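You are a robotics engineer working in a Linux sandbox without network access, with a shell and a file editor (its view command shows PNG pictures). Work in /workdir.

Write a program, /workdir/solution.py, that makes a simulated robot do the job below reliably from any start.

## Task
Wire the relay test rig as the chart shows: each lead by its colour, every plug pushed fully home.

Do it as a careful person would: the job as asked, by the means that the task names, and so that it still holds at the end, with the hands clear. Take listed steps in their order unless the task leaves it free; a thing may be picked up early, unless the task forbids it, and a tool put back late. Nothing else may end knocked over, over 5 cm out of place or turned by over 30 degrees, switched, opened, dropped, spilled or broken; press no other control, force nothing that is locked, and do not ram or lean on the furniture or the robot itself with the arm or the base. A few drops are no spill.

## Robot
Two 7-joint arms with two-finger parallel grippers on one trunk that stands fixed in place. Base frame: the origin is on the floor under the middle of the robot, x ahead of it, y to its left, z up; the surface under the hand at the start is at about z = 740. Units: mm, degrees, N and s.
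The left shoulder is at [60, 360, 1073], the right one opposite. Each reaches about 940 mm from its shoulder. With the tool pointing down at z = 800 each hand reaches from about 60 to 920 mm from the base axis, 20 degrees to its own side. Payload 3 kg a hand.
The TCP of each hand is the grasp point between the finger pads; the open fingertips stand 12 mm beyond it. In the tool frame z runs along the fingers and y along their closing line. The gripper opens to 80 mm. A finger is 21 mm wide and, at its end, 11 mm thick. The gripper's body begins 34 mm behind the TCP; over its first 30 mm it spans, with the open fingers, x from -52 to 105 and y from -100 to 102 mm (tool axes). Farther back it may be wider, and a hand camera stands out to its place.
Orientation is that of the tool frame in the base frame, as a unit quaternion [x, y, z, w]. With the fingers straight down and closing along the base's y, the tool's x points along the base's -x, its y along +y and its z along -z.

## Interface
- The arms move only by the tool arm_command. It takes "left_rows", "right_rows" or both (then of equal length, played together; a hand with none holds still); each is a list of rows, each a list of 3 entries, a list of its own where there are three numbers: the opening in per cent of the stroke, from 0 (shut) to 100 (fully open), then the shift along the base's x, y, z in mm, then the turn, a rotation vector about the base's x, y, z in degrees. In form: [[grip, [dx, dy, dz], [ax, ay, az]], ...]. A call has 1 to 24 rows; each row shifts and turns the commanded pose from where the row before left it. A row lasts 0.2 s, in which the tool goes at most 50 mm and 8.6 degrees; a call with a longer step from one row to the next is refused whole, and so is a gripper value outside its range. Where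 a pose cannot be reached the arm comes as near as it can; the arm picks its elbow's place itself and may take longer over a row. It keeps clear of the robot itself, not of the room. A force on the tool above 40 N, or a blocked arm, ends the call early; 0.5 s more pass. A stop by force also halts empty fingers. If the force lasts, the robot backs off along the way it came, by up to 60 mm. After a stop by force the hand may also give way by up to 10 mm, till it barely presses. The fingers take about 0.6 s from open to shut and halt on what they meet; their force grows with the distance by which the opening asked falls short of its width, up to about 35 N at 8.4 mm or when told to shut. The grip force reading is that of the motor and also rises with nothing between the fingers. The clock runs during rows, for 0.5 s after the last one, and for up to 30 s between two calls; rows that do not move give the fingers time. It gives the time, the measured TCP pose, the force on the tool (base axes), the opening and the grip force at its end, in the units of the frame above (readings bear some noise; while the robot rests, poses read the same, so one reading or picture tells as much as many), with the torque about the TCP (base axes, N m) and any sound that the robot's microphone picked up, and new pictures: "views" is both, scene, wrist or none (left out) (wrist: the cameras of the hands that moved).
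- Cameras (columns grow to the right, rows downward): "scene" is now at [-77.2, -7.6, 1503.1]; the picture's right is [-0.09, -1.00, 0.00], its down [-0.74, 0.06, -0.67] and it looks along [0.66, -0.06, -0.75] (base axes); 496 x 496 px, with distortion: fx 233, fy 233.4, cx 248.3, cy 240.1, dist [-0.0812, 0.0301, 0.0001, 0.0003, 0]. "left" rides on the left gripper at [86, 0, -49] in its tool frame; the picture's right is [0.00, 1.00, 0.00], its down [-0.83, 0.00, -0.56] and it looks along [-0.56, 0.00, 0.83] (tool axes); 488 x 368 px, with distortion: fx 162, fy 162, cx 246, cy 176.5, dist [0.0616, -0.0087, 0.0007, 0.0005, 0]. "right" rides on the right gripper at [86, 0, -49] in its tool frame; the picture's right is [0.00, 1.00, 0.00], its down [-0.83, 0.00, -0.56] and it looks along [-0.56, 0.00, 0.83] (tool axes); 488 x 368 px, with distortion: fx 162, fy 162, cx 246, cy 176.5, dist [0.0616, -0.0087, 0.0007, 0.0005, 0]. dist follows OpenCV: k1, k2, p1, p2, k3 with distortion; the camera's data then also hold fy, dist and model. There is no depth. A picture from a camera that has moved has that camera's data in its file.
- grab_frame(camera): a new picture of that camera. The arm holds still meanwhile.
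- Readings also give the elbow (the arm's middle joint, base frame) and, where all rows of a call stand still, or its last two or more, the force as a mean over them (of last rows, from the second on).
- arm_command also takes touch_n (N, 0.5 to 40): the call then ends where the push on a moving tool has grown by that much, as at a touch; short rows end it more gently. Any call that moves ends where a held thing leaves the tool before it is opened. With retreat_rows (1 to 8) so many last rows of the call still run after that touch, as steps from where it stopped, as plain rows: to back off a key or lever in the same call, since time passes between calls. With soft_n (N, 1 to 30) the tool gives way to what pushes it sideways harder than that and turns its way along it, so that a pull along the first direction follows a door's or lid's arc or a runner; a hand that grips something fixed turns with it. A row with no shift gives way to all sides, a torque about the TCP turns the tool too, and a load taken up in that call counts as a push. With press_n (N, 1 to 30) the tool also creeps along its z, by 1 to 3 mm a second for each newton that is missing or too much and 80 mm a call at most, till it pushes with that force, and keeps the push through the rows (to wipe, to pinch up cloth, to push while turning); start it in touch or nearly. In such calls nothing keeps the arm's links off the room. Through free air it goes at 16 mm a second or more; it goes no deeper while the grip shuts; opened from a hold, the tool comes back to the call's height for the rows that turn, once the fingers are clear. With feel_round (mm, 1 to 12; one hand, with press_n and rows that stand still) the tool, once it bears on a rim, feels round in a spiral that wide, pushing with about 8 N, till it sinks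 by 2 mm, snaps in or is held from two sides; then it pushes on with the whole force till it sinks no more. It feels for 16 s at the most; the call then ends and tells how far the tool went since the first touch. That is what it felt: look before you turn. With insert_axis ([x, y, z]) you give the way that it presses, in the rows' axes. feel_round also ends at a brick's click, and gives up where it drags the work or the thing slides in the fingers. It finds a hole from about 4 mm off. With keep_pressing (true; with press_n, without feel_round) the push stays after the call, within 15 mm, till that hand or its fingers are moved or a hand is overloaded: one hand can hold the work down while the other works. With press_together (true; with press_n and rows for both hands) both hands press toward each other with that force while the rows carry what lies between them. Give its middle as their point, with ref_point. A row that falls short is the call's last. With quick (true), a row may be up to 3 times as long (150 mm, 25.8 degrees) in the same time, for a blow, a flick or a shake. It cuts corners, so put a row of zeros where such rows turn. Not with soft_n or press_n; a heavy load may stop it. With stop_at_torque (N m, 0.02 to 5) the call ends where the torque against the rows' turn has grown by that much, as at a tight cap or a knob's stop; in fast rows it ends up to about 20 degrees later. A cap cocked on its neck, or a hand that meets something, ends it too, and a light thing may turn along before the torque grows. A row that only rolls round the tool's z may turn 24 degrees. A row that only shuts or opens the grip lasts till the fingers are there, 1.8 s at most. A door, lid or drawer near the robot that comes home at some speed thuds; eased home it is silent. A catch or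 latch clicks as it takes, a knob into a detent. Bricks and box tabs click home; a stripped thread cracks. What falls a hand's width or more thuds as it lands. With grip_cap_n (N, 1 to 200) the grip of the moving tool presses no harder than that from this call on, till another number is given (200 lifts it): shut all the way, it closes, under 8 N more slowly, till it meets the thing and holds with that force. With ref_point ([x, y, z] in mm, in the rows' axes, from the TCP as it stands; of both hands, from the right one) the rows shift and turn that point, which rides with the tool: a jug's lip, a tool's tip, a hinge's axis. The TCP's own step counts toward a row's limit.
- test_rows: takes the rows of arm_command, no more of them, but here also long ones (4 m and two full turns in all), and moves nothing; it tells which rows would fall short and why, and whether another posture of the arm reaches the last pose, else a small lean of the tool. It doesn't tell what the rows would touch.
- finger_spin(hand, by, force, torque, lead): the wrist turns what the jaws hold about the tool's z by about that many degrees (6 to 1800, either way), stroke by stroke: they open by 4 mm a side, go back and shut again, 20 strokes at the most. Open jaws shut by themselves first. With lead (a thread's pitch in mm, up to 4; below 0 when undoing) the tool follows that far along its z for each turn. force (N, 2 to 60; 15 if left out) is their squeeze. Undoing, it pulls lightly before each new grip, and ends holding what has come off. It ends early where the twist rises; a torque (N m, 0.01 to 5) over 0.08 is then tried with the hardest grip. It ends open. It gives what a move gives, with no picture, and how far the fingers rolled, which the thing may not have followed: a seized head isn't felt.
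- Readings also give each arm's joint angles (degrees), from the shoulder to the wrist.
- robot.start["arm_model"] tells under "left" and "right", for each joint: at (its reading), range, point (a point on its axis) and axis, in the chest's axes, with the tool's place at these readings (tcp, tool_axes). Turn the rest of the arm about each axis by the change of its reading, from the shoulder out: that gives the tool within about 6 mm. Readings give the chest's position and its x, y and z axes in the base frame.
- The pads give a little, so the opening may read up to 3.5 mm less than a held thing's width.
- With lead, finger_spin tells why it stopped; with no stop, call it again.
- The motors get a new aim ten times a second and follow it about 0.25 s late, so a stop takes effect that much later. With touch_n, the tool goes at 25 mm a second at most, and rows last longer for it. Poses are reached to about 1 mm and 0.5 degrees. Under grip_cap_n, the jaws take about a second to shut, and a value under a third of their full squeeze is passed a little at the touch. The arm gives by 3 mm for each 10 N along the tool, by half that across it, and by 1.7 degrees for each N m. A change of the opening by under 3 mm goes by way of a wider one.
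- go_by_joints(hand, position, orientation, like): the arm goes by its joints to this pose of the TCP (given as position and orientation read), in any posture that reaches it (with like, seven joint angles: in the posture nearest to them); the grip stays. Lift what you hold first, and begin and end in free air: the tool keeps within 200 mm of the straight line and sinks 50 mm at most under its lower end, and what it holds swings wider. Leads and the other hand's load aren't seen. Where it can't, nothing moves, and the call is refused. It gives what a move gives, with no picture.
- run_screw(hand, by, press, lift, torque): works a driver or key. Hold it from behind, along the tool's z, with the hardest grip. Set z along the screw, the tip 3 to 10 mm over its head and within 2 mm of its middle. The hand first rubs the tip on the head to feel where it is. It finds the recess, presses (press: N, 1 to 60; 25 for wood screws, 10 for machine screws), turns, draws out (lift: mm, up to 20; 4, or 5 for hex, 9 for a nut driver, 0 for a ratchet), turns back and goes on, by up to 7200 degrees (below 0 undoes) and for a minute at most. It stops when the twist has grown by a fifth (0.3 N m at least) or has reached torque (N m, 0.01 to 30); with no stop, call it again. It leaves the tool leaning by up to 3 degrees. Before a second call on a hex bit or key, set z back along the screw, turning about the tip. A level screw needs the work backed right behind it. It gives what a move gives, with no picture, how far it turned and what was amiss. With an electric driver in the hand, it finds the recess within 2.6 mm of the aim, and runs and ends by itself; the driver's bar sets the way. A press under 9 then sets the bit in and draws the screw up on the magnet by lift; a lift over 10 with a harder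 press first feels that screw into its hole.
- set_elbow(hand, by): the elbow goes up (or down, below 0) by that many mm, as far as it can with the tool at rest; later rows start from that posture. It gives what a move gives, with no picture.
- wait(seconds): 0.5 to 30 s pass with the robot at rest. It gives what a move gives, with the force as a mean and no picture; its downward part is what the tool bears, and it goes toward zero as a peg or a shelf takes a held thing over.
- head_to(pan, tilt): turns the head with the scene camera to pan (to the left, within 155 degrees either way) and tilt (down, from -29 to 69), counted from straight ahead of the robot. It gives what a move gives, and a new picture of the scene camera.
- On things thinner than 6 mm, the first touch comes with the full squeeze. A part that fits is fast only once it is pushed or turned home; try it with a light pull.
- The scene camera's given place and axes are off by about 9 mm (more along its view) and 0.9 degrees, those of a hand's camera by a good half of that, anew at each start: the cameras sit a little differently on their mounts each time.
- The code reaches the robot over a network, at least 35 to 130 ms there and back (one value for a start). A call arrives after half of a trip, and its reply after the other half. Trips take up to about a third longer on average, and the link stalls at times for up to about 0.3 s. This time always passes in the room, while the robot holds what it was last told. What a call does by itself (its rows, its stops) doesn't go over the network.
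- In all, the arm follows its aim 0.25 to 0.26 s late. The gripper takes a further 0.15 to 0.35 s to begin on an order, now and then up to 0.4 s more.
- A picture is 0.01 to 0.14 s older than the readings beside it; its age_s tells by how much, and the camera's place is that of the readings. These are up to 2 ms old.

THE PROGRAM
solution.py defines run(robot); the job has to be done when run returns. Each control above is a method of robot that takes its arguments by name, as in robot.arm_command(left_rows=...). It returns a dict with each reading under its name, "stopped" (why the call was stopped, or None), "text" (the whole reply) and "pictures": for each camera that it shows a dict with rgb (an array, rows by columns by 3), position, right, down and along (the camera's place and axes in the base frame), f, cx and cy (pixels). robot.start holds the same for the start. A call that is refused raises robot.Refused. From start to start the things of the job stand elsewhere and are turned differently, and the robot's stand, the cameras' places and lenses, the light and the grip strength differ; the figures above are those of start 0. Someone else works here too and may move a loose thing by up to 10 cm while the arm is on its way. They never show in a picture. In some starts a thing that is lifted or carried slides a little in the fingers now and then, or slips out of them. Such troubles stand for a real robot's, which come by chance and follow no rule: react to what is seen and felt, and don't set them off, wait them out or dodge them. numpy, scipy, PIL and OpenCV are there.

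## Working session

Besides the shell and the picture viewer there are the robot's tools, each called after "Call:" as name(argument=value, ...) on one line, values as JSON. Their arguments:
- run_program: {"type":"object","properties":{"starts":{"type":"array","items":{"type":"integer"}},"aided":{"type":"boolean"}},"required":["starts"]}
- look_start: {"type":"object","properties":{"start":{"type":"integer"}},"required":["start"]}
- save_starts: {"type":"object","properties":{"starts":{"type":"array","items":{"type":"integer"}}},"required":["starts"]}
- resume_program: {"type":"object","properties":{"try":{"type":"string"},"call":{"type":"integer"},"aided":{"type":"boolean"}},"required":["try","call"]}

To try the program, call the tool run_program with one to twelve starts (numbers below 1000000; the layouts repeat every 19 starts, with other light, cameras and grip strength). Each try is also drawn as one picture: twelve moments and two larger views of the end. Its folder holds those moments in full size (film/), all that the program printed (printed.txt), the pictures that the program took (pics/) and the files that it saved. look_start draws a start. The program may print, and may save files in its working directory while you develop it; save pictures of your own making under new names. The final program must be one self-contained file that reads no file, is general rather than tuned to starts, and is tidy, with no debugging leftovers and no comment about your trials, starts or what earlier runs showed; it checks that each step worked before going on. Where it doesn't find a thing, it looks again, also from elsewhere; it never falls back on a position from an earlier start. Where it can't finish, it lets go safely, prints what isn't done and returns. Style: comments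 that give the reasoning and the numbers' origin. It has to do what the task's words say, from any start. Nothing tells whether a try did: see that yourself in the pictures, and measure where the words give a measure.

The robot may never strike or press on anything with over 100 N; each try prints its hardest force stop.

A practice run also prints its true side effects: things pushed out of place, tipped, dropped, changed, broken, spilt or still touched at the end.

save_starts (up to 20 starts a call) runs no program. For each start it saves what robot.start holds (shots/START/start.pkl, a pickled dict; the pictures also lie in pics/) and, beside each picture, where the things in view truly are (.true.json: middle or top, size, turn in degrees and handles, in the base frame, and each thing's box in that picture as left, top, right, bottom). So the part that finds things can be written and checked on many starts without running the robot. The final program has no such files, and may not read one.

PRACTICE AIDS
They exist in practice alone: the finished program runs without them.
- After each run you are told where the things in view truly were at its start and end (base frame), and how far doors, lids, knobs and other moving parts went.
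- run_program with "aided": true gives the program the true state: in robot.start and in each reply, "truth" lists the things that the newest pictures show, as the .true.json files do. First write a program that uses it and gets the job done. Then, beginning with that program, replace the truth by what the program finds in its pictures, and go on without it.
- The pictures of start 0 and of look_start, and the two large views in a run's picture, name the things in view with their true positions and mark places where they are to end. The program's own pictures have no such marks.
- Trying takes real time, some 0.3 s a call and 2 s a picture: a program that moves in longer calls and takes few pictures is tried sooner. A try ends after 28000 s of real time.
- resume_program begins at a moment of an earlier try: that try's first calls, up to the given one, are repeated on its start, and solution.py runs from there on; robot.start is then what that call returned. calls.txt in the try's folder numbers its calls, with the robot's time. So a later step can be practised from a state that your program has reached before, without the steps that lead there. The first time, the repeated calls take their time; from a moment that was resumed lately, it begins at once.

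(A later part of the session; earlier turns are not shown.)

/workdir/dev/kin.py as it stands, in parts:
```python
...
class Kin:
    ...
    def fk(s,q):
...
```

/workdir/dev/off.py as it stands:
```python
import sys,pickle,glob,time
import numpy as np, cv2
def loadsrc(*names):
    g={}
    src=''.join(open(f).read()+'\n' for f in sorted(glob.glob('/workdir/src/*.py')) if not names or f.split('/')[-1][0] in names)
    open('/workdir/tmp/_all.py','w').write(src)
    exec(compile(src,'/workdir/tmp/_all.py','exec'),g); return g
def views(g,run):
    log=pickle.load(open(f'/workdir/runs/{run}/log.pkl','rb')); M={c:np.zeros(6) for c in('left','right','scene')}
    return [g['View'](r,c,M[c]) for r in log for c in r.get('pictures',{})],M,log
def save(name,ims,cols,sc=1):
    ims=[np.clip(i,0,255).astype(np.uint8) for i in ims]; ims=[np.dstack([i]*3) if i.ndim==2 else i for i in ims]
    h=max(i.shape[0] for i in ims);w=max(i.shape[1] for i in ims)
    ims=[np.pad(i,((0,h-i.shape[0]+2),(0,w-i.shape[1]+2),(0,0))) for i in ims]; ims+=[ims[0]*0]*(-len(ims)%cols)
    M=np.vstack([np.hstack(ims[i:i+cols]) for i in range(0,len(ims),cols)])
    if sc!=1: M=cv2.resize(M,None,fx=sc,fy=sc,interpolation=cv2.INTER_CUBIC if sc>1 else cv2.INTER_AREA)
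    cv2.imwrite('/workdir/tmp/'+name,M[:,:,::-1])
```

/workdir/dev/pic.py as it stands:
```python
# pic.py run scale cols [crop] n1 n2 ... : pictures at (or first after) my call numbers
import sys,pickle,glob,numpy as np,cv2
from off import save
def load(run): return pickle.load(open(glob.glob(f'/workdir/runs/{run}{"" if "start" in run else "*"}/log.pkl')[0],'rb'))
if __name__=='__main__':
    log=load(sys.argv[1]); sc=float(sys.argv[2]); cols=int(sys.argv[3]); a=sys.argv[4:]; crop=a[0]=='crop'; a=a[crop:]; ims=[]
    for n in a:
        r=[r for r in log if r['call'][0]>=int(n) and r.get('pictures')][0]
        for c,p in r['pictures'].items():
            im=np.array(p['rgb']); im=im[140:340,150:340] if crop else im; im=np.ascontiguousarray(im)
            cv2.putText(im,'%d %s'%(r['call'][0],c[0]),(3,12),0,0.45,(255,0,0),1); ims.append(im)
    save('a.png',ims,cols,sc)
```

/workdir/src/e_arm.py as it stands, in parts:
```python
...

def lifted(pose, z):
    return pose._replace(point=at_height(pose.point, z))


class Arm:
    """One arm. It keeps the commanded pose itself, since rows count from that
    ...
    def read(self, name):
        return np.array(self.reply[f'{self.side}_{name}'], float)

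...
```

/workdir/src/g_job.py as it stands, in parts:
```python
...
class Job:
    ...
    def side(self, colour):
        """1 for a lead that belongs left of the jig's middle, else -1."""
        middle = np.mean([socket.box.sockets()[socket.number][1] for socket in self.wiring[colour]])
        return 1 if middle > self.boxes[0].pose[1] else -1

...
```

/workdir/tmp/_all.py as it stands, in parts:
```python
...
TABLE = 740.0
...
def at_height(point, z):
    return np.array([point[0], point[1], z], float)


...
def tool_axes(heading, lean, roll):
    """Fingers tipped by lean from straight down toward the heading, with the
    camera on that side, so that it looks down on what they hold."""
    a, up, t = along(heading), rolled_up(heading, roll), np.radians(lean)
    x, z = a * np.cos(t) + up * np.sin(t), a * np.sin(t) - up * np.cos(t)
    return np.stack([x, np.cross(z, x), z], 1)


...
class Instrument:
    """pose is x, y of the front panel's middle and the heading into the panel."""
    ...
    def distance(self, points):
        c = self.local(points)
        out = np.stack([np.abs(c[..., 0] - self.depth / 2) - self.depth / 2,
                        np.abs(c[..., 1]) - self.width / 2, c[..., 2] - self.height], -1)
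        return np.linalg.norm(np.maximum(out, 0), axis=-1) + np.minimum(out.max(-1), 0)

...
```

```bash
cd /workdir && sed -n 1,45p runs/022_start0/q.txt | cut -c1-260; echo; sed -n 1,60p runs/022_start16/q.txt | grep -v ranked | cut -c1-220
```

```text
[40] jig [600.6  38.   -5. ] [2.5 3.1 3.4 4.  3.1 3.5]
[40] supply [580.8 271.   -2.5] [2.  3.  2.9]
[40] meter [ 562.8 -191.    -7.5] [3.6 3.  3.3]
[40] survey 36 median 0.07 max 0.18 [array([601.8,  37.8,  -3.9]), array([578.2, 272.9,  -1.6]), array([ 564.2, -192.3,   -7.2])] [array([-2. ,  1.1,  1.8,  0. , -0.3, -0.1]), array([-0.9, -4.4, -1.8,  0.2,  0. ,  1. ])]
[43] {'green': [('supply', 0), ('jig', 0)], 'black': [('supply', 1), ('jig', 2)], 'red': [('supply', 2), ('jig', 1)], 'yellow': [('jig', 4), ('meter', 2)], 'blue': [('jig', 5), ('meter', 1)]}
[43]   hidden {'red<blu': 41.7, 'blu<red': 36.0}
[43]   ranked [('blu', -122, 'r', 0, 's', 1.3, 11.3), ('bla', 318, 'l', 70, 'f', 1.5, 11.5), ('yel', -206, 'r', -70, 'f', 1.6, 11.6), ('bla', 318, 'l', 110, 'f', 1.6, 11.6), ('gre', 188, 'l', 0, 's', 1.7, 11.7), ('blu', 326, 'l', 0, 'f', 1.7, 11.7), ('yel', -2
[43] 34 GRIP stow blue [ 411.7 -121.9  746. ] -99 right 0 jig 5
[50]   sighted [(array([ 411.7, -122.5,  746. ]), -99, 1.22)] 1.32
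[53]   sighted [(array([ 411.7, -121.6,  746. ]), -99, 1.23)] 1.32
[54]   lane 560.0 [ 461.4 -520.5  740. ] [ 931.4 -520.5  781.7] -30.0
[57]   down [0.5 1.1 2. ] [ 0.  -0.2  2.4]
[58]   shut 12.9 34.8 [ 1.  -0.8  0.5] [0.6 1.2 2.1]
[62]   carried True [ -31.4   96.5   61.2   36.2  -96.8   28.2 -143.1]
[65]     heard thud, thud
[86]   hidden {'gre<bla': 2.4, 'gre<red': 11.5, 'bla<red': 8.0, 'red<bla': 3.0, 'yel<red': 10.0}
[86]   ranked [('red', -80, 'l', 180, 'f', 1.5, 11.5), ('red', -111, 'l', 180, 'f', 1.6, 11.6), ('red', -111, 'r', 180, 'f', 1.7, 11.7), ('red', -80, 'r', 180, 'f', 1.8, 11.8), ('red', -80, 'l', -110, 'f', 1.8, 11.8), ('red', -80, 'l', 110, 'f', 1.9, 11.9), ('
[86] 66 GRIP fetch red [351.6 -80.4 746. ] -178 left 180 jig 1
[95]   sighted [(array([352.2, -80.4, 746. ]), -179, 1.2)] 1.35
[98]   sighted [(array([351.7, -80.5, 746. ]), -178, 1.22)] 1.42
[99]     ? row 3, 4 (row 3: joint 3, 5 at its end (1 is at the shoulder); short by 31.0 mm and 19.0 degrees; another posture of the a
[100]     ? row 3, 4 (row 3: joint 3, 5 at its end (1 is at the shoulder); short by 53.0 mm and 22.0 degrees; another posture of the a
[101]     ? row 3, 4 (row 3: joint 3, 5 at its end (1 is at the shoulder); short by 56.0 mm and 35.0 degrees; another posture of the a
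[102]   spot [371.4 -48.  756.7] -75.0 cost 4.4
[106]   down [-1.2 -0.2 -0.7] [-0.2 -0.7  1.7]
[107]   shut 11.2 35.5 [ 0.3 -0.4  0. ] [-1.2 -0.2 -0.7]
[109]   carried True [-88.8 -47.3 140.3  98.1  11.5  85.9 -29.9]
[118]     refused go_by_joints [396. 339. 970.] it found no way there; nothing moved
[132]   hidden {'gre<red': 26.0}
[132]   ranked [('red', -50, 'l', 0, 's', 1.1, 11.1), ('bla', 319, 'l', 70, 'f', 1.5, 11.5), ('red', -50, 'l', -70, 'f', 1.5, 11.5), ('red', -50, 'l', -110, 'f', 1.5, 11.5), ('red', -122, 'l', 180, 'f', 1.6, 11.6), ('yel', -207, 'r', -70, 'f', 1.6, 11.6), ('bl
[132] 181 GRIP stow red [369.6 -49.8 746. ] -86 left 0 jig 1
[135]   sighted [(array([369.9, -50.8, 746. ]), -85, 1.17)] 1.07
[138]   sighted [(array([369.8, -50.5, 746. ]), -86, 1.18)] 1.12
[139]     ? row 13, 14 (row 13: joint 2 at its end (1 is at the shoulder); short by 12.0 mm and 0.0 degrees; no clear posture reaches 
[140]     ? row 13, 14 (row 13: joint 2 at its end (1 is at the shoulder); short by 10.0 mm and 0.0 degrees; no clear posture reaches 
[141]     ? row 13, 14 (row 13: joint 2 at its end (1 is at the shoulder); short by 13.0 mm and 1.0 degrees; no clear posture reaches 
[142]   lane 560.0 [441.4 599.5 740. ] [911.4 599.5 781.7] 30.0
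[145]   down [ 0.5 -0.7 -0.8] [ 0.  -0.5 -0.6]
[146]   shut 12.9 34.6 [ 0.5 -0.3 -0.2] [ 0.5 -0.7 -0.8]
[150]   carried True [ -37.5   96.    60.    37.7  -89.3   25.2 -152.5]
[174]   hidden {}
[174]   ranked [('gre', 187, 'l', 0, 's', 0.0, 10.0), ('gre', 187, 'l', 70, 'f', 1.5, 11.5), ('bla', 318, 'l', 70, 'f', 1.5, 11.5), ('yel', -207, 'r', -70, 'f', 1.6, 11.6), ('bla', 318, 'l', 110, 'f', 1.6, 11.6), ('gre', -267, 'r', 0, 'f', 1.8, 11.8), ('yel', 
[174] 239 GRIP stow green [455.5 187.3 746. ] 86 left 0 jig 0
[181]   sighted [(array([455.6, 187.7, 746. ]), 86, 1.17)] 0.0
[184]   sighted [(array([456. , 186.9, 746. ]), 86, 1.17)] 0.0

[40] jig [516.6 -26.    5. ] [4.  2.6 3.3 2.8 4.1 5. ]
[40] supply [554.8 213.   17.5] [2.6 1.8 1.8]
[40] meter [ 532.8 -259.    -2.5] [5.  2.6 2.2]
[40] survey 47 median 0.13 max 0.40 [array([514.1, -25.6,   6.1]), array([548.4, 206.4,   8. ]), array([ 530.8, -258.7,   -5. ])] [array([ 1.8, -0.3, 13. , -0.4,  0.6, -0.6]), array([ 3.8, -3.9,  2.2,  0.2, -0.5,  0.2])]
[43] {'green': [('supply', 0), ('jig', 0)], 'black': [('supply', 1), ('jig', 2)], 'red': [('supply', 2), ('jig', 1)], 'yellow': [('jig', 4), ('meter', 2)], 'blue': [('jig', 5), ('meter', 1)]}
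[43]   hidden {}
[43] 34 GRIP stow blue [ 336.7 -194.2  746. ] -88 right 0 jig 5
[50]   sighted [(array([ 336.4, -194.3,  746. ]), -88, 1.2)] 0.01
[53]   sighted [(array([ 336.1, -193.2,  746. ]), -88, 1.21)] 0.02
[54]   lane 560.0 [ 411.1 -586.   740. ] [ 881.1 -586.   781.7] -30.0
[58]   down [-0.4  1.1  1.4] [-0.1  0.3  0.8]
[59]   shut 13.3 23.1 [ 0.1  0.4 -0.2] [-0.4  1.1  1.4]
[63]   carried True [ -47.7   88.2   56.    57.8 -102.9   24.4 -133.6]
[75]     ?  row 2, 3 (row 2: the arm would meet the robot's body; short by 63.0 mm and 0.0 degrees; another posture of the arm reache
[76]     ?  row 1 (row 1: the arm would meet the robot's body; short by 61.0 mm and 0.0 degrees; another posture of the arm reaches t
[83]     ?  row 1 (row 1: joint 5, 6 at its end (1 is at the shoulder); short by 90.0 mm and 1.0 degrees; another posture of the arm 
[92]   hidden {}
[92] 67 GRIP stow red [295.3 109.7 746. ] 87 left 0 jig 1
[101]   sighted [(array([295.7, 111. , 746. ]), 87, 1.23)] 0.31
[104]   sighted [(array([296. , 109.3, 746. ]), 87, 1.22)] 0.43
[105]   lane 560.0 [411.1 534.  740. ] [881.1 534.  781.7] 30.0
[108]   down [ 0.5  0.1 -0.5] [ 0.3  0.4 -0.5]
[109]   shut 13.0 23.3 [ 0.3  0.  -0.3] [ 0.5  0.1 -0.5]
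[113]   carried True [ -47.6   87.    58.    63.7 -111.6   28.  -124.2]
[116]     heard thud, thud
[125]     ? row 2, 3 (row 2: the arm would meet the robot's body; short by 30.0 mm and 0.0 degrees; another posture of the arm reaches
[126]     ? row 1 (row 1: the arm would meet the robot's body; short by 29.0 mm and 0.0 degrees; another posture of the arm reaches th
[129]     refused go_by_joints [346. 274. 970.] it found no way there; nothing moved
[131]     ? row 1, 2 (row 1: the arm would meet the robot's body; short by 12.0 mm and 10.0 degrees; another posture of the arm reache
[133]     ? row 1, 2 (row 1: the arm would meet the robot's body; short by 6.0 mm and 11.0 degrees; another posture of the arm reaches
[134]     ? row 2, 3 (row 2: the arm would meet the robot's body; short by 7.0 mm and 12.0 degrees; another posture of the arm reaches
[147]   hidden {}
[147] 198 GRIP fetch green [392.7 133.7 746. ] 92 left 70 jig 0
[154]   sighted [(array([392.8, 133.7, 746. ]), 92, 1.22)] 1.57
[157]   sighted [(array([392.6, 133.5, 746. ]), 92, 1.23)] 1.71
[158]   spot [354.1 136.5 756.7] 75.0 cost 0.5
[161]   down [ 0.7 -0.8 -0.5] [0.7 0.4 0. ]
[162]   shut 34.4 22.7 [-0.2  0.4 -0.6] [ 0.6 -0.7 -0.4]
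[164]   carried True [  -9.7    4.4   53.   160.8 -113.8   37.6  -24.1]
[173]     refused go_by_joints [346. 274. 970.] it found no way there; nothing moved
[175]     ? row 1, 2 (row 1: the arm would meet the robot's body; short by 12.0 mm and 10.0 degrees; another posture of the arm reache
[177]     ? row 1, 2 (row 1: the arm would meet the robot's body; short by 6.0 mm and 11.0 degrees; another posture of the arm reaches
[178]     ? row 2, 3 (row 2: the arm would meet the robot's body; short by 7.0 mm and 12.0 degrees; another posture of the arm reaches
[191]   hidden {}
[191] 252 GRIP stow green [355.8 134.6 746. ] 70 left 0 jig 0
[198]   sighted [(array([355.9, 134.9, 746. ]), 70, 1.22)] 0.07
[201]   sighted [(array([356.1, 133.9, 746. ]), 70, 1.23)] 0.11
[202]   lane 497.0 [411.1 471.  740. ] [881.1 471.  781.7] 30.0
[205]   down [0.9 0.1 0.6] [-0.1  0.  -0.6]
[206]   shut 13.2 23.1 [0.5 1.2 0.5] [0.9 0.1 0.8]
[210]   carried True [ -46.    86.2   60.    68.6 -118.5   32.8 -115.8]
[222]     ? row 2, 3 (row 2: the arm would meet the robot's body; short by 30.0 mm and 0.0 degrees; another posture of the arm reaches
[223]     ? row 1 (row 1: the arm would meet the robot's body; short by 29.0 mm and 0.0 degrees; another posture of the arm reaches th
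[226]     refused go_by_joints [346. 274. 970.] it found no way there; nothing moved
[228]     ? row 1, 2 (row 1: the arm would meet the robot's body; short by 12.0 mm and 10.0 degrees; another posture of the arm reache
[230]     ? row 1, 2 (row 1: the arm would meet the robot's body; short by 6.0 mm and 11.0 degrees; another posture of the arm reaches
```

View /workdir/start0/pics/000_scene.png

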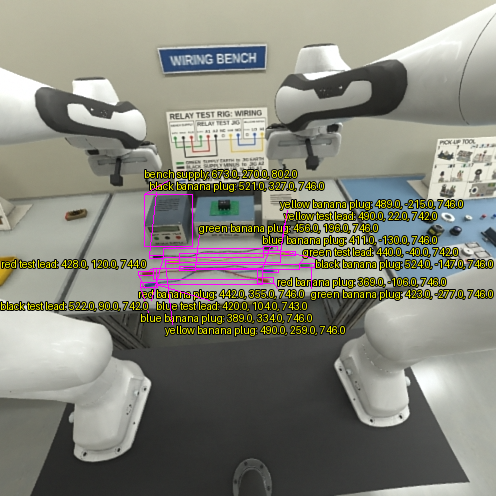

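```bash
cd /workdir/dev && python3 - <<'E'
from pic import load
import numpy as np
np.set_printoptions(precision=0,suppress=True,linewidth=200)
for run,col,a,b in (('022_start16','red',100,150),('022_start0','blue',50,90)):
    log=load(run)
    for r in log:
        n=r['call'][0]
        if a<=n<=b:
            T=[(t['name'][:9],np.array(t['centre'])) for t in r.get('truth',[]) if t['name'].startswith(col)]
            h='left' if 'left_rows' in r['call'][2] or r['call'][2].get('hand')=='left' else 'right'
            if n<a+22 or r.get('pictures'): print(n,r['call'][1][:3],'%.1f'%r['time'],np.array(r[h+'_position']),r[h+'_grip_width'],r.get('heard',''),T if r.get('pictures') else '')
E
python3 pic.py 022_start16 1 3 117 120 124; ls ../runs/022_start16/film
```

```text
100 arm 143.1 [293.  76. 891.] 21.8  
101 arm 143.9 [293.  76. 891.] 21.8  [('red test ', array([ 285., -118.,  742.])), ('red banan', array([296., 119., 746.])), ('red banan', array([ 274., -355.,  746.]))]
103 arm 146.6 [294. 100. 792.] 21.8  
104 arm 147.4 [294. 100. 792.] 21.8  [('red test ', array([ 285., -118.,  742.])), ('red banan', array([296., 119., 746.])), ('red banan', array([ 274., -355.,  746.]))]
106 arm 149.0 [295.  97. 771.] 21.8  
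107 arm 150.0 [296.  97. 770.] 21.8  
108 arm 151.6 [296.  97. 756.] 21.8  
109 arm 153.1 [296.  97. 756.] 13.0  
110 arm 154.3 [296.  98. 787.] 13.0  
111 arm 159.7 [ 379.  330. 1231.] 13.0  
112 arm 165.1 [797. 539. 930.] 13.0  
113 arm 167.1 [881. 535. 782.] 13.0  
114 arm 168.7 [882. 534. 758.] 13.0  
115 arm 170.1 [882. 534. 757.] 22.2  
116 arm 171.9 [883. 534. 890.] 22.1 thud, thud 
117 arm 172.7 [883. 534. 889.] 22.1  [('red test ', array([747., 678.,   5.])), ('red banan', array([601., 595.,   6.])), ('red banan', array([924., 561.,   6.]))]
120 arm 174.2 [880. 535. 970.] 22.1  
121 go_ 177.0 [531. 454. 970.] 22.1  
124 arm 179.1 [531. 453. 932.] 22.1  [('red test ', array([747., 678.,   5.])), ('red banan', array([601., 595.,   6.])), ('red banan', array([924., 561.,   6.]))]
137 arm 188.6 [347. 275. 930.] 22.1  [('red test ', array([747., 678.,   5.])), ('red banan', array([601., 595.,   6.])), ('red banan', array([924., 561.,   6.]))]
140 arm 191.9 [347.  24. 932.] 22.1  [('red test ', array([747., 678.,   5.])), ('red banan', array([601., 595.,   6.])), ('red banan', array([924., 561.,   6.]))]
147 arm 198.0 [ 347. -225.  931.] 22.1  [('red test ', array([747., 678.,   5.])), ('red banan', array([601., 595.,   6.])), ('red banan', array([924., 561.,   6.]))]
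50 arm 71.4 [416. -89. 890.] 22.4  [('blue test', array([420., 104., 743.])), ('blue bana', array([389., 334., 746.])), ('blue bana', array([ 411., -130.,  746.]))]
52 arm 74.0 [ 410. -112.  792.] 22.4  
53 arm 74.8 [ 411. -112.  792.] 22.4  [('blue test', array([420., 104., 743.])), ('blue bana', array([389., 334., 746.])), ('blue bana', array([ 411., -130.,  746.]))]
55 arm 76.4 [ 413. -110.  771.] 22.4  
56 arm 77.4 [ 414. -109.  771.] 22.4  
57 arm 79.0 [ 414. -109.  759.] 22.3  
58 arm 80.4 [ 414. -108.  759.] 12.9  
59 arm 81.6 [ 414. -109.  787.] 12.9  
60 arm 87.0 [ 464. -344. 1232.] 12.9  
61 arm 93.1 [ 868. -524.  905.] 12.9  
62 arm 95.7 [ 933. -521.  780.] 12.9  
63 arm 97.5 [ 931. -519.  759.] 12.9  
64 arm 98.9 [ 931. -519.  759.] 21.7  
65 arm 100.7 [ 928. -519.  889.] 21.7 thud, thud 
66 arm 101.5 [ 928. -519.  889.] 21.7  [('blue test', array([ 761., -584.,    6.])), ('blue bana', array([ 883., -638.,    7.])), ('blue bana', array([ 814., -699.,    7.]))]
69 arm 103.1 [ 929. -519.  970.] 21.7  
70 go_ 106.0 [ 581. -440.  969.] 21.7  
73 arm 108.0 [ 581. -440.  930.] 21.7  [('blue test', array([ 762., -583.,    6.])), ('blue bana', array([ 887., -635.,    6.])), ('blue bana', array([ 813., -701.,    6.]))]
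76 arm 111.8 [ 396. -262.  932.] 21.7  [('blue test', array([ 762., -583.,    6.])), ('blue bana', array([ 887., -635.,    6.])), ('blue bana', array([ 813., -701.,    6.]))]
79 arm 115.8 [398. -11. 930.] 21.7  [('blue test', array([ 762., -583.,    6.])), ('blue bana', array([ 887., -635.,    6.])), ('blue bana', array([ 813., -701.,    6.]))]
86 arm 122.7 [395. 240. 929.] 21.7  [('blue test', array([ 762., -583.,    6.])), ('blue bana', array([ 887., -635.,    6.])), ('blue bana', array([ 813., -701.,    6.]))]
00_0s.png
01_84s.png
02_141s.png
03_281s.png
04_544s.png
05_747s.png
06_1020s.png
07_1256s.png
08_1715s.png
09_2337s.png
10_2592s.png
11_3018s.png
```

View /workdir/tmp/a.png

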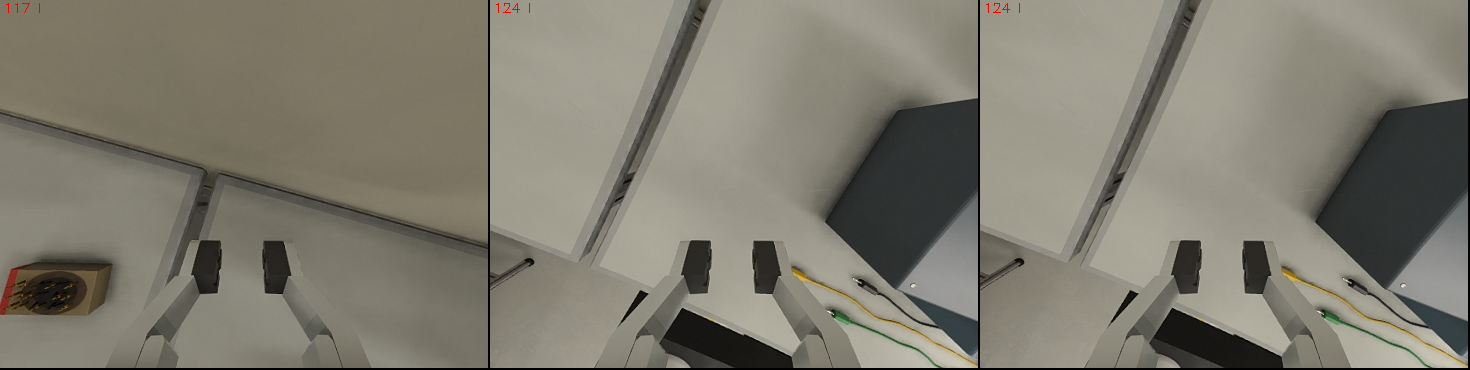

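```bash
cd /workdir/dev && cat off.py | head -30; python3 - <<'E'
import glob,pickle,numpy as np
from kin import Kin
from pic import load
np.set_printoptions(precision=0,suppress=True,linewidth=200)
st=pickle.load(open('../shots/0/start.pkl','rb'))
print({k:v for k,v in st.items() if 'chest' in k}); print(np.array(st['arm_model']['right']['axis'])*100,np.array(st['arm_model']['right']['range']).T)
D=[]
for d in sorted(glob.glob('/workdir/runs/02[02]_*')+glob.glob('/workdir/runs/019_*')):
    run=d.split('/')[-1]
    try: log=pickle.load(open(d+'/log.pkl','rb'))
    except Exception: continue
    for r in log:
        n,name,k=r['call']
        h='left' if 'left_rows' in k or k.get('hand')=='left' else 'right'
        D.append((run,n,name,h,np.array(r[h+'_joint angles']),np.array(r[h+'_position']),r['stopped'] or '',r['time']))
pickle.dump(D,open('../tmp/J.pkl','wb'))
for h in ('left','right'):
    K=Kin(st['arm_model'][h]); E=[d for d in D if d[3]==h]; q=np.radians([d[4] for d in E]); p,R,P,A=K.fk(q)
    W=P[:,5]; 
    for i,d in enumerate(E):
        if any(w in d[6] for w in ('blocked','passed its limit')) and np.random.rand()<0.5: print(d[0][4:],d[1],h[0],d[2][:3],d[4],d[5],'W',W[i],'ax',A[i,5]*100,d[6].split('):')[-1][:52])
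E
```

```text
import sys,pickle,glob,time
import numpy as np, cv2
def loadsrc(*names):
    g={}
    src=''.join(open(f).read()+'\n' for f in sorted(glob.glob('/workdir/src/*.py')) if not names or f.split('/')[-1][0] in names)
    open('/workdir/tmp/_all.py','w').write(src)
    exec(compile(src,'/workdir/tmp/_all.py','exec'),g); return g
def views(g,run):
    log=pickle.load(open(f'/workdir/runs/{run}/log.pkl','rb')); M={c:np.zeros(6) for c in('left','right','scene')}
    return [g['View'](r,c,M[c]) for r in log for c in r.get('pictures',{})],M,log
def save(name,ims,cols,sc=1):
    ims=[np.clip(i,0,255).astype(np.uint8) for i in ims]; ims=[np.dstack([i]*3) if i.ndim==2 else i for i in ims]
    h=max(i.shape[0] for i in ims);w=max(i.shape[1] for i in ims)
    ims=[np.pad(i,((0,h-i.shape[0]+2),(0,w-i.shape[1]+2),(0,0))) for i in ims]; ims+=[ims[0]*0]*(-len(ims)%cols)
    M=np.vstack([np.hstack(ims[i:i+cols]) for i in range(0,len(ims),cols)])
    if sc!=1: M=cv2.resize(M,None,fx=sc,fy=sc,interpolation=cv2.INTER_CUBIC if sc>1 else cv2.INTER_AREA)
    cv2.imwrite('/workdir/tmp/'+name,M[:,:,::-1])
{'chest position': [0.1, 0.1, 1073.0], 'chest axes': [[1.0, 0.0004, 0.0], [-0.0004, 1.0, 0.0], [0.0, 0.0, 1.0]]}
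[[   0.    0.  100.]
 [ -18.   98.    0.]
 [ -25.   -5.   97.]
 [ -31.   95.   -4.]
 [  89.   28.  -37.]
 [ -30.   95.    0.]
 [   0.    0. -100.]] [[-164.  -99. -164.    6. -164.  -33. -209.]
 [ 164.   99.  164.  174.  164.  179.  119.]]
start0 826 l arm [-125.   -2.  124.  163.  -92.   39.  -24.] [391. 437. 835.] W [ 331.  369. 1041.] ax [96. -2. 27.]  the arm was blocked (arm near the robot's body); th
start0 1349 l arm [-120.  -10.  137.  164.  -94.   36.  -11.] [365. 355. 798.] W [ 311.  292. 1008.] ax [ 92. -37.  13.]  the arm was blocked (arm near the robot's body); th
start0 1588 l arm [-127.  -28.  142.  152. -119.   27.    4.] [427. 354. 757.] W [374. 293. 966.] ax [ 68. -73.  -5.]  the force on the tool passed its limit at 40 N (the
start0 1879 l arm [-128.  -28.  140.  151. -121.   25.    5.] [429. 366. 758.] W [378. 303. 968.] ax [ 68. -73.  -6.]  the force on the tool passed its limit at 40 N (the
start0 1919 l arm [-116.  -34.  131.  151. -127.   20.   16.] [417. 368. 756.] W [376. 294. 964.] ax [ 54. -82. -19.]  the force on the tool passed its limit at 40 N (the
start0 2046 l arm [-118.   -2.  126.  162. -111.   34.  -21.] [417. 358. 836.] W [ 334.  322. 1042.] ax [ 84. -49.  25.]  the arm was blocked (arm near the robot's body); th
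start18 631 l arm [-116.    0.  127.  165.  -84.   44.  -22.] [380. 376. 835.] W [ 318.  309. 1040.] ax [96. -8. 26.]  the arm was blocked (arm near the robot's body); th
start18 635 l arm [-112.  -11.  124.  163.  -84.   34.  -17.] [380. 377. 810.] W [ 326.  309. 1018.] ax [ 97. -15.  21.]  the arm was blocked (arm near the robot's body); th
start18 638 l arm [-111.  -11.  124.  163.  -84.   34.  -18.] [380. 376. 810.] W [ 327.  308. 1018.] ax [ 97. -14.  21.]  the arm was blocked (arm near the robot's body); th
start18 753 l arm [-127.  -27.  141.  153.  -98.   27.   -4.] [412. 364. 756.] W [367. 297. 966.] ax [ 89. -46.   5.]  the force on the tool passed its limit at 40 N (the
start18 1539 l arm [-117.  -36.  130.  152. -137.   20.   25.] [410. 401. 756.] W [375. 313. 960.] ax [ 43. -85. -29.]  the force on the tool passed its limit at 40 N (the
start10 370 r arm [ -10.   91.   16.   32.  -67.   13. -125.] [ 945. -399.  765.] W [ 742. -426.  857.] ax [-38.  68. -63.]  the arm was blocked (forearm on something outside);
start10 418 r go_ [  -5.   58.   40.   70.  -65.   43. -105.] [846. -79. 932.] W [ 694. -146. 1084.] ax [-69.  58. -43.]  the force on the tool passed its limit at 42 N (the
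start10 419 r go_ [  -5.   57.   38.   70.  -66.   42. -104.] [850. -91. 935.] W [ 696. -155. 1086.] ax [-68.  57. -46.]  the force on the tool passed its limit at 40 N (the
start18 310 r arm [ -35.   89.   57.   52. -107.   31. -124.] [ 921. -458.  787.] W [ 730. -481.  902.] ax [-42.  70. -57.]  the arm was blocked (forearm on something outside);
start18 312 r arm [ -34.   90.   57.   51. -106.   30. -125.] [ 922. -460.  778.] W [ 730. -481.  893.] ax [-42.  71. -56.]  the arm was blocked; the commanded pose is now the 
```

```bash
cd /workdir/dev && cat > k5.py <<'E'
from ctx import *
from kin import Kin
np.set_printoptions(precision=0,suppress=True,linewidth=200)
st=pickle.load(open('../shots/0/start.pkl','rb')); D=pickle.load(open('../tmp/J.pkl','rb'))
B={}
def boxes(run):
    if run not in B:
        q=open(f'/workdir/runs/{run}/q.txt').read(); l=[l for l in q.split('\n') if ' survey ' in l][-1]; A=[np.array(eval(a)) for a in re.findall(r'array\((\[.*?\])\)',l)]
        B[run]=[Instrument(n,p) for n,p in zip(('jig','supply','meter'),A)]
    return B[run]
for h in ('left','right'):
    K=Kin(st['arm_model'][h]); E=[d for d in D if d[3]==h]; q=np.radians([d[4] for d in E]); p,R,P,A=K.fk(q); W=P[:,5]
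    bad=np.array(['blocked' in d[6] for d in E])
    for s in (1,-1):
        c=W+s*85*A[:,5]
        d=np.array([min([c[i,2]-740]+[b.distance(c[i]) for b in boxes(e[0])]) for i,e in enumerate(E)])
        o=np.argsort(d)[:10]; print(h,s,[(int(d[i]),'B'*int(bad[i])) for i in o], 'blocked:',np.sort(d[bad])[:8])
    for i in np.flatnonzero(bad):
        if 'body' not in E[i][6]: print('  ',E[i][0][4:],E[i][1],E[i][4],E[i][5],W[i],A[i,5]*100,E[i][6][48:100])
    S=np.array([60,360 if h=='left' else -360,1073]); ok=~bad&np.array([not d[6] for d in E])
    dw=np.linalg.norm(W-S,axis=1); print('wrist-shoulder ok',np.sort(dw[ok])[:400:40],'body',np.sort(dw[['body' in d[6] for d in E]]))
    el=P[:,3]; print('elbow inward ok',np.sort(el[ok,1]*np.sign(S[1]))[:400:40],'body',[el[i] for i,d in enumerate(E) if 'body' in d[6]][:3], 'elbow z',np.sort(el[ok,2])[:100:10])
    print('q ok',np.degrees(q[ok]).min(0),np.degrees(q[ok]).max(0))
E
python3 k5.py; python3 pic.py 022_start10 1.5 2 41 43
```

```text
Traceback (most recent call last):
  File "/workdir/dev/k5.py", line 16, in <module>
    d=np.array([min([c[i,2]-740]+[b.distance(c[i]) for b in boxes(e[0])]) for i,e in enumerate(E)])
                                                            ~~~~~^^^^^^
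  File "/workdir/dev/k5.py", line 8, in boxes
    q=open(f'/workdir/runs/{run}/q.txt').read(); l=[l for l in q.split('\n') if ' survey ' in l][-1]; A=[np.array(eval(a)) for a in re.findall(r'array\((\[.*?\])\)',l)]
                                                   ~~~~~~~~~~~~~~~~~~~~~~~~~~~~~~~~~~~~~~~~~~~~~^^^^
IndexError: list index out of range
```

View /workdir/runs/022_start10/film/04_582s.png

```text
The path /workdir/runs/022_start10/film/04_582s.png does not exist. Please provide a valid path.
```

```bash
cd /workdir/dev && sed -i "s/D=pickle.load(open('..\/tmp\/J.pkl','rb'))/D=[d for d in pickle.load(open('..\/tmp\/J.pkl','rb')) if ' survey ' in open(f'..\/runs\/{d[0]}\/q.txt').read(3000)]/" k5.py && python3 k5.py; ls ../runs/022_start10/film;  python3 pic.py 022_start10 1.5 2 41
```

```text
left 1 [(70, ''), (70, ''), (82, ''), (83, ''), (101, ''), (105, ''), (105, ''), (106, ''), (106, ''), (107, '')] blocked: [130. 136. 149. 242. 242. 242. 243. 244.]
left -1 [(59, ''), (59, 'B'), (60, ''), (60, 'B'), (62, ''), (62, ''), (63, ''), (63, ''), (63, 'B'), (70, '')] blocked: [ 60.  61.  64. 256. 260. 260. 261. 271.]
   start18 788 [ -48.   82.   54.  139. -158.   17. -126.] [340.  24. 763.] [374. 226. 856.] [ 68. -40.  62.] d (forearm on something outside); the commanded pose
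   start13 485 [ -23.   99.   42.   24.  -77.   16. -145.] [931. 529. 760.] [720. 523. 838.] [14. 89. 44.] d; the commanded pose is now the measured one
   start2 865 [ -27.   98.   38.   26.  -72.   14. -148.] [918. 584. 759.] [707. 566. 835.] [ 7. 91. 41.] d; the commanded pose is now the measured one
wrist-shoulder ok [215. 226. 227. 229. 231. 233. 235. 239. 240. 241.] body [258. 265. 268. 269. 269. 273. 275. 277. 277. 277. 278. 287.]
elbow inward ok [ 40.  87.  99. 114. 123. 132. 140. 148. 159. 166.] body [array([ 144.,  336., 1388.]), array([ 145.,  335., 1387.]), array([ 161.,  284., 1374.])] elbow z [ 952.  967.  974.  979.  990.  998. 1005. 1011. 1015. 1021.]
q ok [-164.  -69.  -40.   23. -165.  -33. -174.] [ 71. 100. 165. 174. 162. 154.  96.]
right 1 [(57, ''), (57, 'B'), (58, ''), (58, 'B'), (60, ''), (60, ''), (62, ''), (63, 'B'), (63, 'B'), (64, '')] blocked: [57. 59. 64. 64. 66. 69.]
right -1 [(90, ''), (90, ''), (96, ''), (96, ''), (100, ''), (100, ''), (107, ''), (109, ''), (109, ''), (109, '')] blocked: [140. 148. 155. 171. 195. 199.]
   start7 323 [ -71.   83.   54.  140. -156.   17. -130.] [ 441. -152.  764.] [ 395. -353.  853.] [-81.  -8. -58.] ed (forearm on something outside); the commanded pos
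   start10 370 [ -10.   91.   16.   32.  -67.   13. -125.] [ 945. -399.  765.] [ 742. -426.  857.] [-38.  68. -63.] ed (forearm on something outside); the commanded pos
   start10 1226 [ -50.   87.   58.  139. -164.   32. -112.] [390. -17. 759.] [ 373. -214.  866.] [-62. -33. -71.] ed (forearm on something outside); the commanded pos
   start18 310 [ -35.   89.   57.   52. -107.   31. -124.] [ 921. -458.  787.] [ 730. -481.  902.] [-42.  70. -57.] ed (forearm on something outside); the commanded pos
   start18 312 [ -34.   90.   57.   51. -106.   30. -125.] [ 922. -460.  778.] [ 730. -481.  893.] [-42.  71. -56.] ed; the commanded pose is now the measured one
   start7 254 [ -39.   95.   54.   38.  -83.   22. -155.] [ 902. -627.  770.] [ 698. -609.  863.] [ -5.  96. -29.] ed (forearm on something outside); the commanded pos
wrist-shoulder ok [214. 250. 265. 289. 297. 306. 314. 320. 325. 328.] body []
elbow inward ok [ 44. 131. 157. 185. 212. 219. 235. 250. 264. 282.] body [] elbow z [ 964.  980.  987.  996. 1013. 1022. 1039. 1058. 1069. 1079.]
q ok [-163.  -72. -119.   26. -165.  -33. -209.] [121. 100. 162. 174. 162. 147.  83.]
00_0s.png
01_50s.png
02_105s.png
03_172s.png
04_277s.png
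05_423s.png
06_700s.png
07_864s.png
08_1070s.png
09_1318s.png
10_1626s.png
11_1917s.png
```

View /workdir/runs/022_start10/film.png

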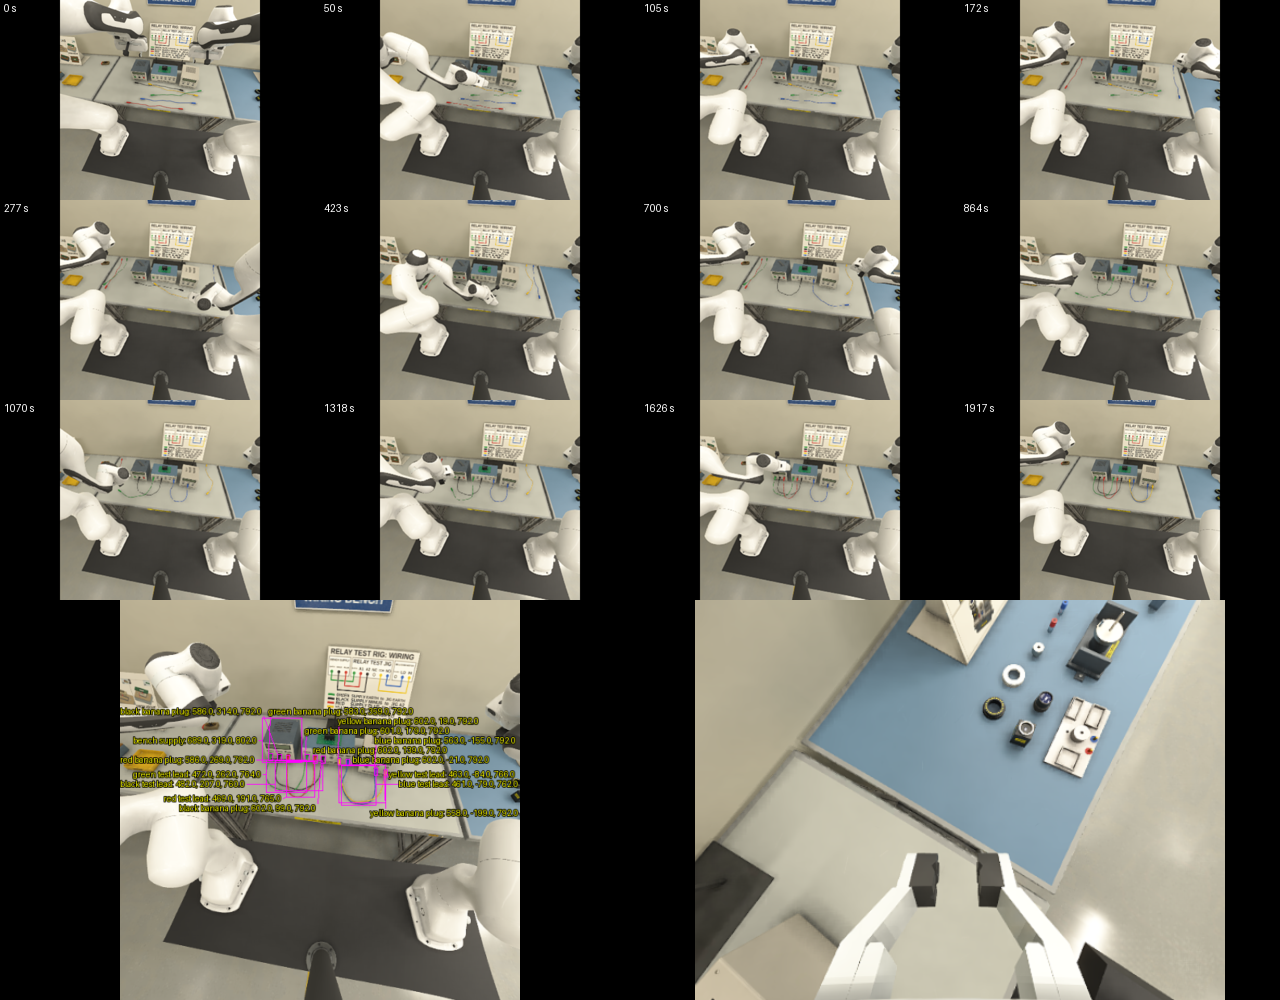

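```bash
cd /workdir && cp -r src tmp/src_v3 && cat > src/e_0chain.py <<'E'

# ---------------------------------------------------------------------------
# Postures
# ---------------------------------------------------------------------------
LEAN = 44.0             # below 38 the camera meets the lids, above 54 the palm the table
Pose = namedtuple('Pose', 'point heading lean roll', defaults=(LEAN, 0.0))


def lifted(pose, z):
    return pose._replace(point=at_height(pose.point, z))


def steps(start, poses, mm, degrees):
    """The way from start through the poses, cut into steps no longer than that."""
    way = []
    for a, b in zip([start, *poses], poses):
        turn = np.linalg.norm(np.subtract(b[1:], a[1:]))
        count = int(np.ceil(max(np.linalg.norm(b.point - a.point) / mm, turn / degrees, 1)))
        way += [Pose(*(p + t * (q - p) for p, q in zip(a, b))) for t in np.arange(1, count + 1) / count]
    return way


class Chain:
    """An arm's joints, for many postures (rows of seven angles in radians) at once.

    Under rows the arm moves its joints as little as it can, so the elbow drifts,
    and the posture in which a way is begun decides whether it can be finished."""

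    def __init__(self, start, side, boxes):
        model, chest = start['arm_model'][side], np.array(start['chest axes'])
        self.sign, self.boxes = (1 if side == 'left' else -1), boxes
        self.rest, (self.low, self.high) = np.radians(model['at']), np.radians(model['range']).T
        self.points = start['chest position'] + np.array(model['point'] + [model['tcp']]) @ chest
        self.axes, self.tool = np.array(model['axis']) @ chest, (np.array(model['tool_axes']) @ chest).T
        # First guesses with the elbow between upright and out to its own side.
        self.guesses = np.radians(np.random.default_rng(0).uniform(
            (-110, 20, -10, 60, -150, 10, -180), (20, 95, 120, 150, 20, 130, 60), (80, 7)))

    def frames(self, q):
        """A point on each joint's axis and then the TCP, the joints' axes, and the tool's axes."""
        turns = Rotation.from_rotvec(((q - self.rest)[..., None] * self.axes).reshape(-1, 3)).as_matrix().reshape(-1, 7, 3, 3)
        turn, points, axes = np.eye(3), [np.tile(self.points[0], (len(q), 1))], []
        for n in range(7):
            turn = turn @ turns[:, n]
            axes.append(turn @ self.axes[n])
            points.append(points[-1] + turn @ (self.points[n + 1] - self.points[n]))
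        return np.stack(points, 1), np.stack(axes, 1), turn @ self.tool

    def solve(self, q, pose, rounds):
        """The postures nearest to q that reach a pose, and the ease of each."""
        goal = tool_axes(*pose[1:])
        for _ in range(rounds):
            points, axes, tool = self.frames(q)
            # 300 mm count as much as a radian.
            rates = np.concatenate([np.cross(axes, points[:, 7:] - points[:, :7]) / 300, axes], 2)
            miss = np.c_[(pose.point - points[:, 7]) / 300, Rotation.from_matrix(goal @ tool.transpose(0, 2, 1)).as_rotvec()]
            step = (rates @ np.linalg.solve(rates.transpose(0, 2, 1) @ rates + 2e-4 * np.eye(6), miss[..., None]))[..., 0]
            q = np.clip(q + step / np.maximum(np.abs(step).max(1, keepdims=True) / 0.4, 1), self.low, self.high)
        return q, np.minimum(self.ease(q), 2 - 100 * np.linalg.norm(miss, axis=1))

    def ease(self, q):
        """Below 0 for a posture that can't be taken, 1 or more for one with room all round."""
        points, axes, _ = self.frames(q)
        angles = np.degrees(q)
        # At the wrist the forearm bulges inward: 85 mm along joint 6, and 65 round that.
        bulge = points[:, 5] - 85 * self.sign * axes[:, 5]
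        room = np.min([bulge[:, 2] - TABLE] + [box.distance(bulge) for box in self.boxes], 0)
        self.terms = [(np.degrees(np.minimum(q - self.low, self.high - q)).min(1) - 1) / 15,
                      (angles[:, 3] - 33) / 20,      # the arm is at full stretch at 27 degrees,
                      (163 - angles[:, 3]) / 10,     # and meets its own shoulder from 163 on
                      (angles[:, 1] - 5) / 20,
                      (room - 72) / 25,
                      (points[:, 3, 2] - TABLE - 220) / 80,     # the elbow stays over the next bench's things
                      (self.sign * points[:, 3, 1] - 130) / 80]   # and clear of the head
        return np.min(self.terms, 0)

    def plan(self, poses, q=None):
        """The best ease along a way, and the posture to begin it in; q if that is already given."""
        first, ease = self.solve(self.guesses, poses[0], 25) if q is None else self.solve(q[None], poses[0], 4)
        q = first
        for pose in steps(poses[0], poses[1:], 50.0, 12.0):
            alive = ease >= min(ease.max(), 0)
            first, (q, now) = first[alive], self.solve(q[alive], pose, 3)
            ease = np.minimum(ease[alive], now)
            if ease.max() < 0:
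                break
        return ease.max(), first[ease.argmax()]
E
sed -i '/^LEAN = 44/d;/^Pose = namedtuple/d' src/e_arm.py && python3 - <<'E'
import re
s=open('/workdir/src/e_arm.py').read()
s=s.replace('''def lifted(pose, z):
    return pose._replace(point=at_height(pose.point, z))


''','')
open('/workdir/src/e_arm.py','w').write(s)
E
cd dev && cat > k6.py <<'E'
from ctx import *
import time
np.set_printoptions(precision=0,suppress=True,linewidth=200)
st=pickle.load(open('../shots/0/start.pkl','rb'))
ch=Chain(st,'left',[])
def D(q): return np.degrees(q).round().astype(int).tolist()
if __name__=='__main__':
    t=time.time(); e,q=ch.plan([Pose(np.array([600,200,800.]),0.)]); print(e,D(q),time.time()-t)
    for lean,z in ((44,757),(44,1230),(20,930)):
        print('lean',lean,'z',z)
        H=(-60,-30,0,30,60,90,120,150,180)
        for x in (300,380,460,560,700,850,950):
            print(x,' | '.join(''.join(str(int(min(9,e*5))) if (e:=ch.plan([Pose(np.array([x,y,z*1.]),h,lean)])[0])>=0 else '.' for h in H) for y in (600,480,360,240,120,0,-120,-240)))
E
python3 k6.py
```

```text
1.690178507732134 [-36, 42, 49, 130, -138, 38, -55] 0.03731679916381836
lean 44 z 757
300 744003599 | 140...379 | 4....0578 | 1...16999 | 002599999 | 068988999 | 397432469 | 6520....4
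380 977.46999 | 562.24999 | 72.026999 | 5.1369999 | 4.5899999 | 259998999 | 498642358 | 7641....2
460 997189999 | 892269999 | 85.579999 | 913699999 | 618999999 | 349998899 | 599641037 | 6741.....
560 997399999 | 993599999 | 972999999 | 934999999 | 939999999 | 859996548 | 79963.... | 264......
700 9999999.. | 99699994. | 99699993. | 9989996.. | 979997... | 99996.... | 6674..... | 21.......
850 .7757.... | 698990... | 99698.... | 99795.... | 7766..... | 243...... | ......... | .........
950 ......... | ......... | ......... | ......... | ......... | ......... | ......... | .........
lean 44 z 1230
300 1.0134799 | .00003799 | ....25899 | 000269999 | 344799999 | 879999999 | 999841.59 | 9961....2
380 314467999 | 133346999 | 122358999 | 434579999 | 666899999 | 999999899 | 99984...8 | 9960.....
460 627899999 | 357779999 | 266689999 | 677899999 | 999999999 | 999997218 | 99982.... | 996......
560 539999981 | 679999995 | 499999986 | 599999966 | 9999994.1 | 999990... | 9997..... | 994......
700 6399992.. | 5799993.. | 3999990.. | 499996... | 79999.... | 9999..... | 998...... | .0.......
850 ..884.... | .4995.... | 37994.... | 2998..... | 0882..... | .30...... | ......... | .........
950 ......... | ......... | ......... | ......... | ......... | ......... | ......... | .........
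lean 20 z 930
300 1.0...147 | .......12 | .......00 | 1....0221 | 0..146886 | 457999999 | 999999999 | 975322246
380 512124799 | .0...0478 | .00..1466 | 12..25787 | 212589999 | 899999999 | 999999999 | 986421136
460 538789999 | 443347999 | 321248999 | 433589999 | 878999999 | 999999999 | 999998899 | 98641..04
560 649999999 | 289999999 | 399999999 | 799999999 | 999999999 | 999999999 | 999986569 | 8752.....
700 759999998 | 579999999 | 499999999 | 499999999 | 799999988 | 9999960.0 | 9985..... | .........
850 .08861... | 649983... | 579983... | 29996.... | 1885..... | .11...... | ......... | .........
950 ......... | ......... | ......... | ......... | ......... | ......... | ......... | .........
```

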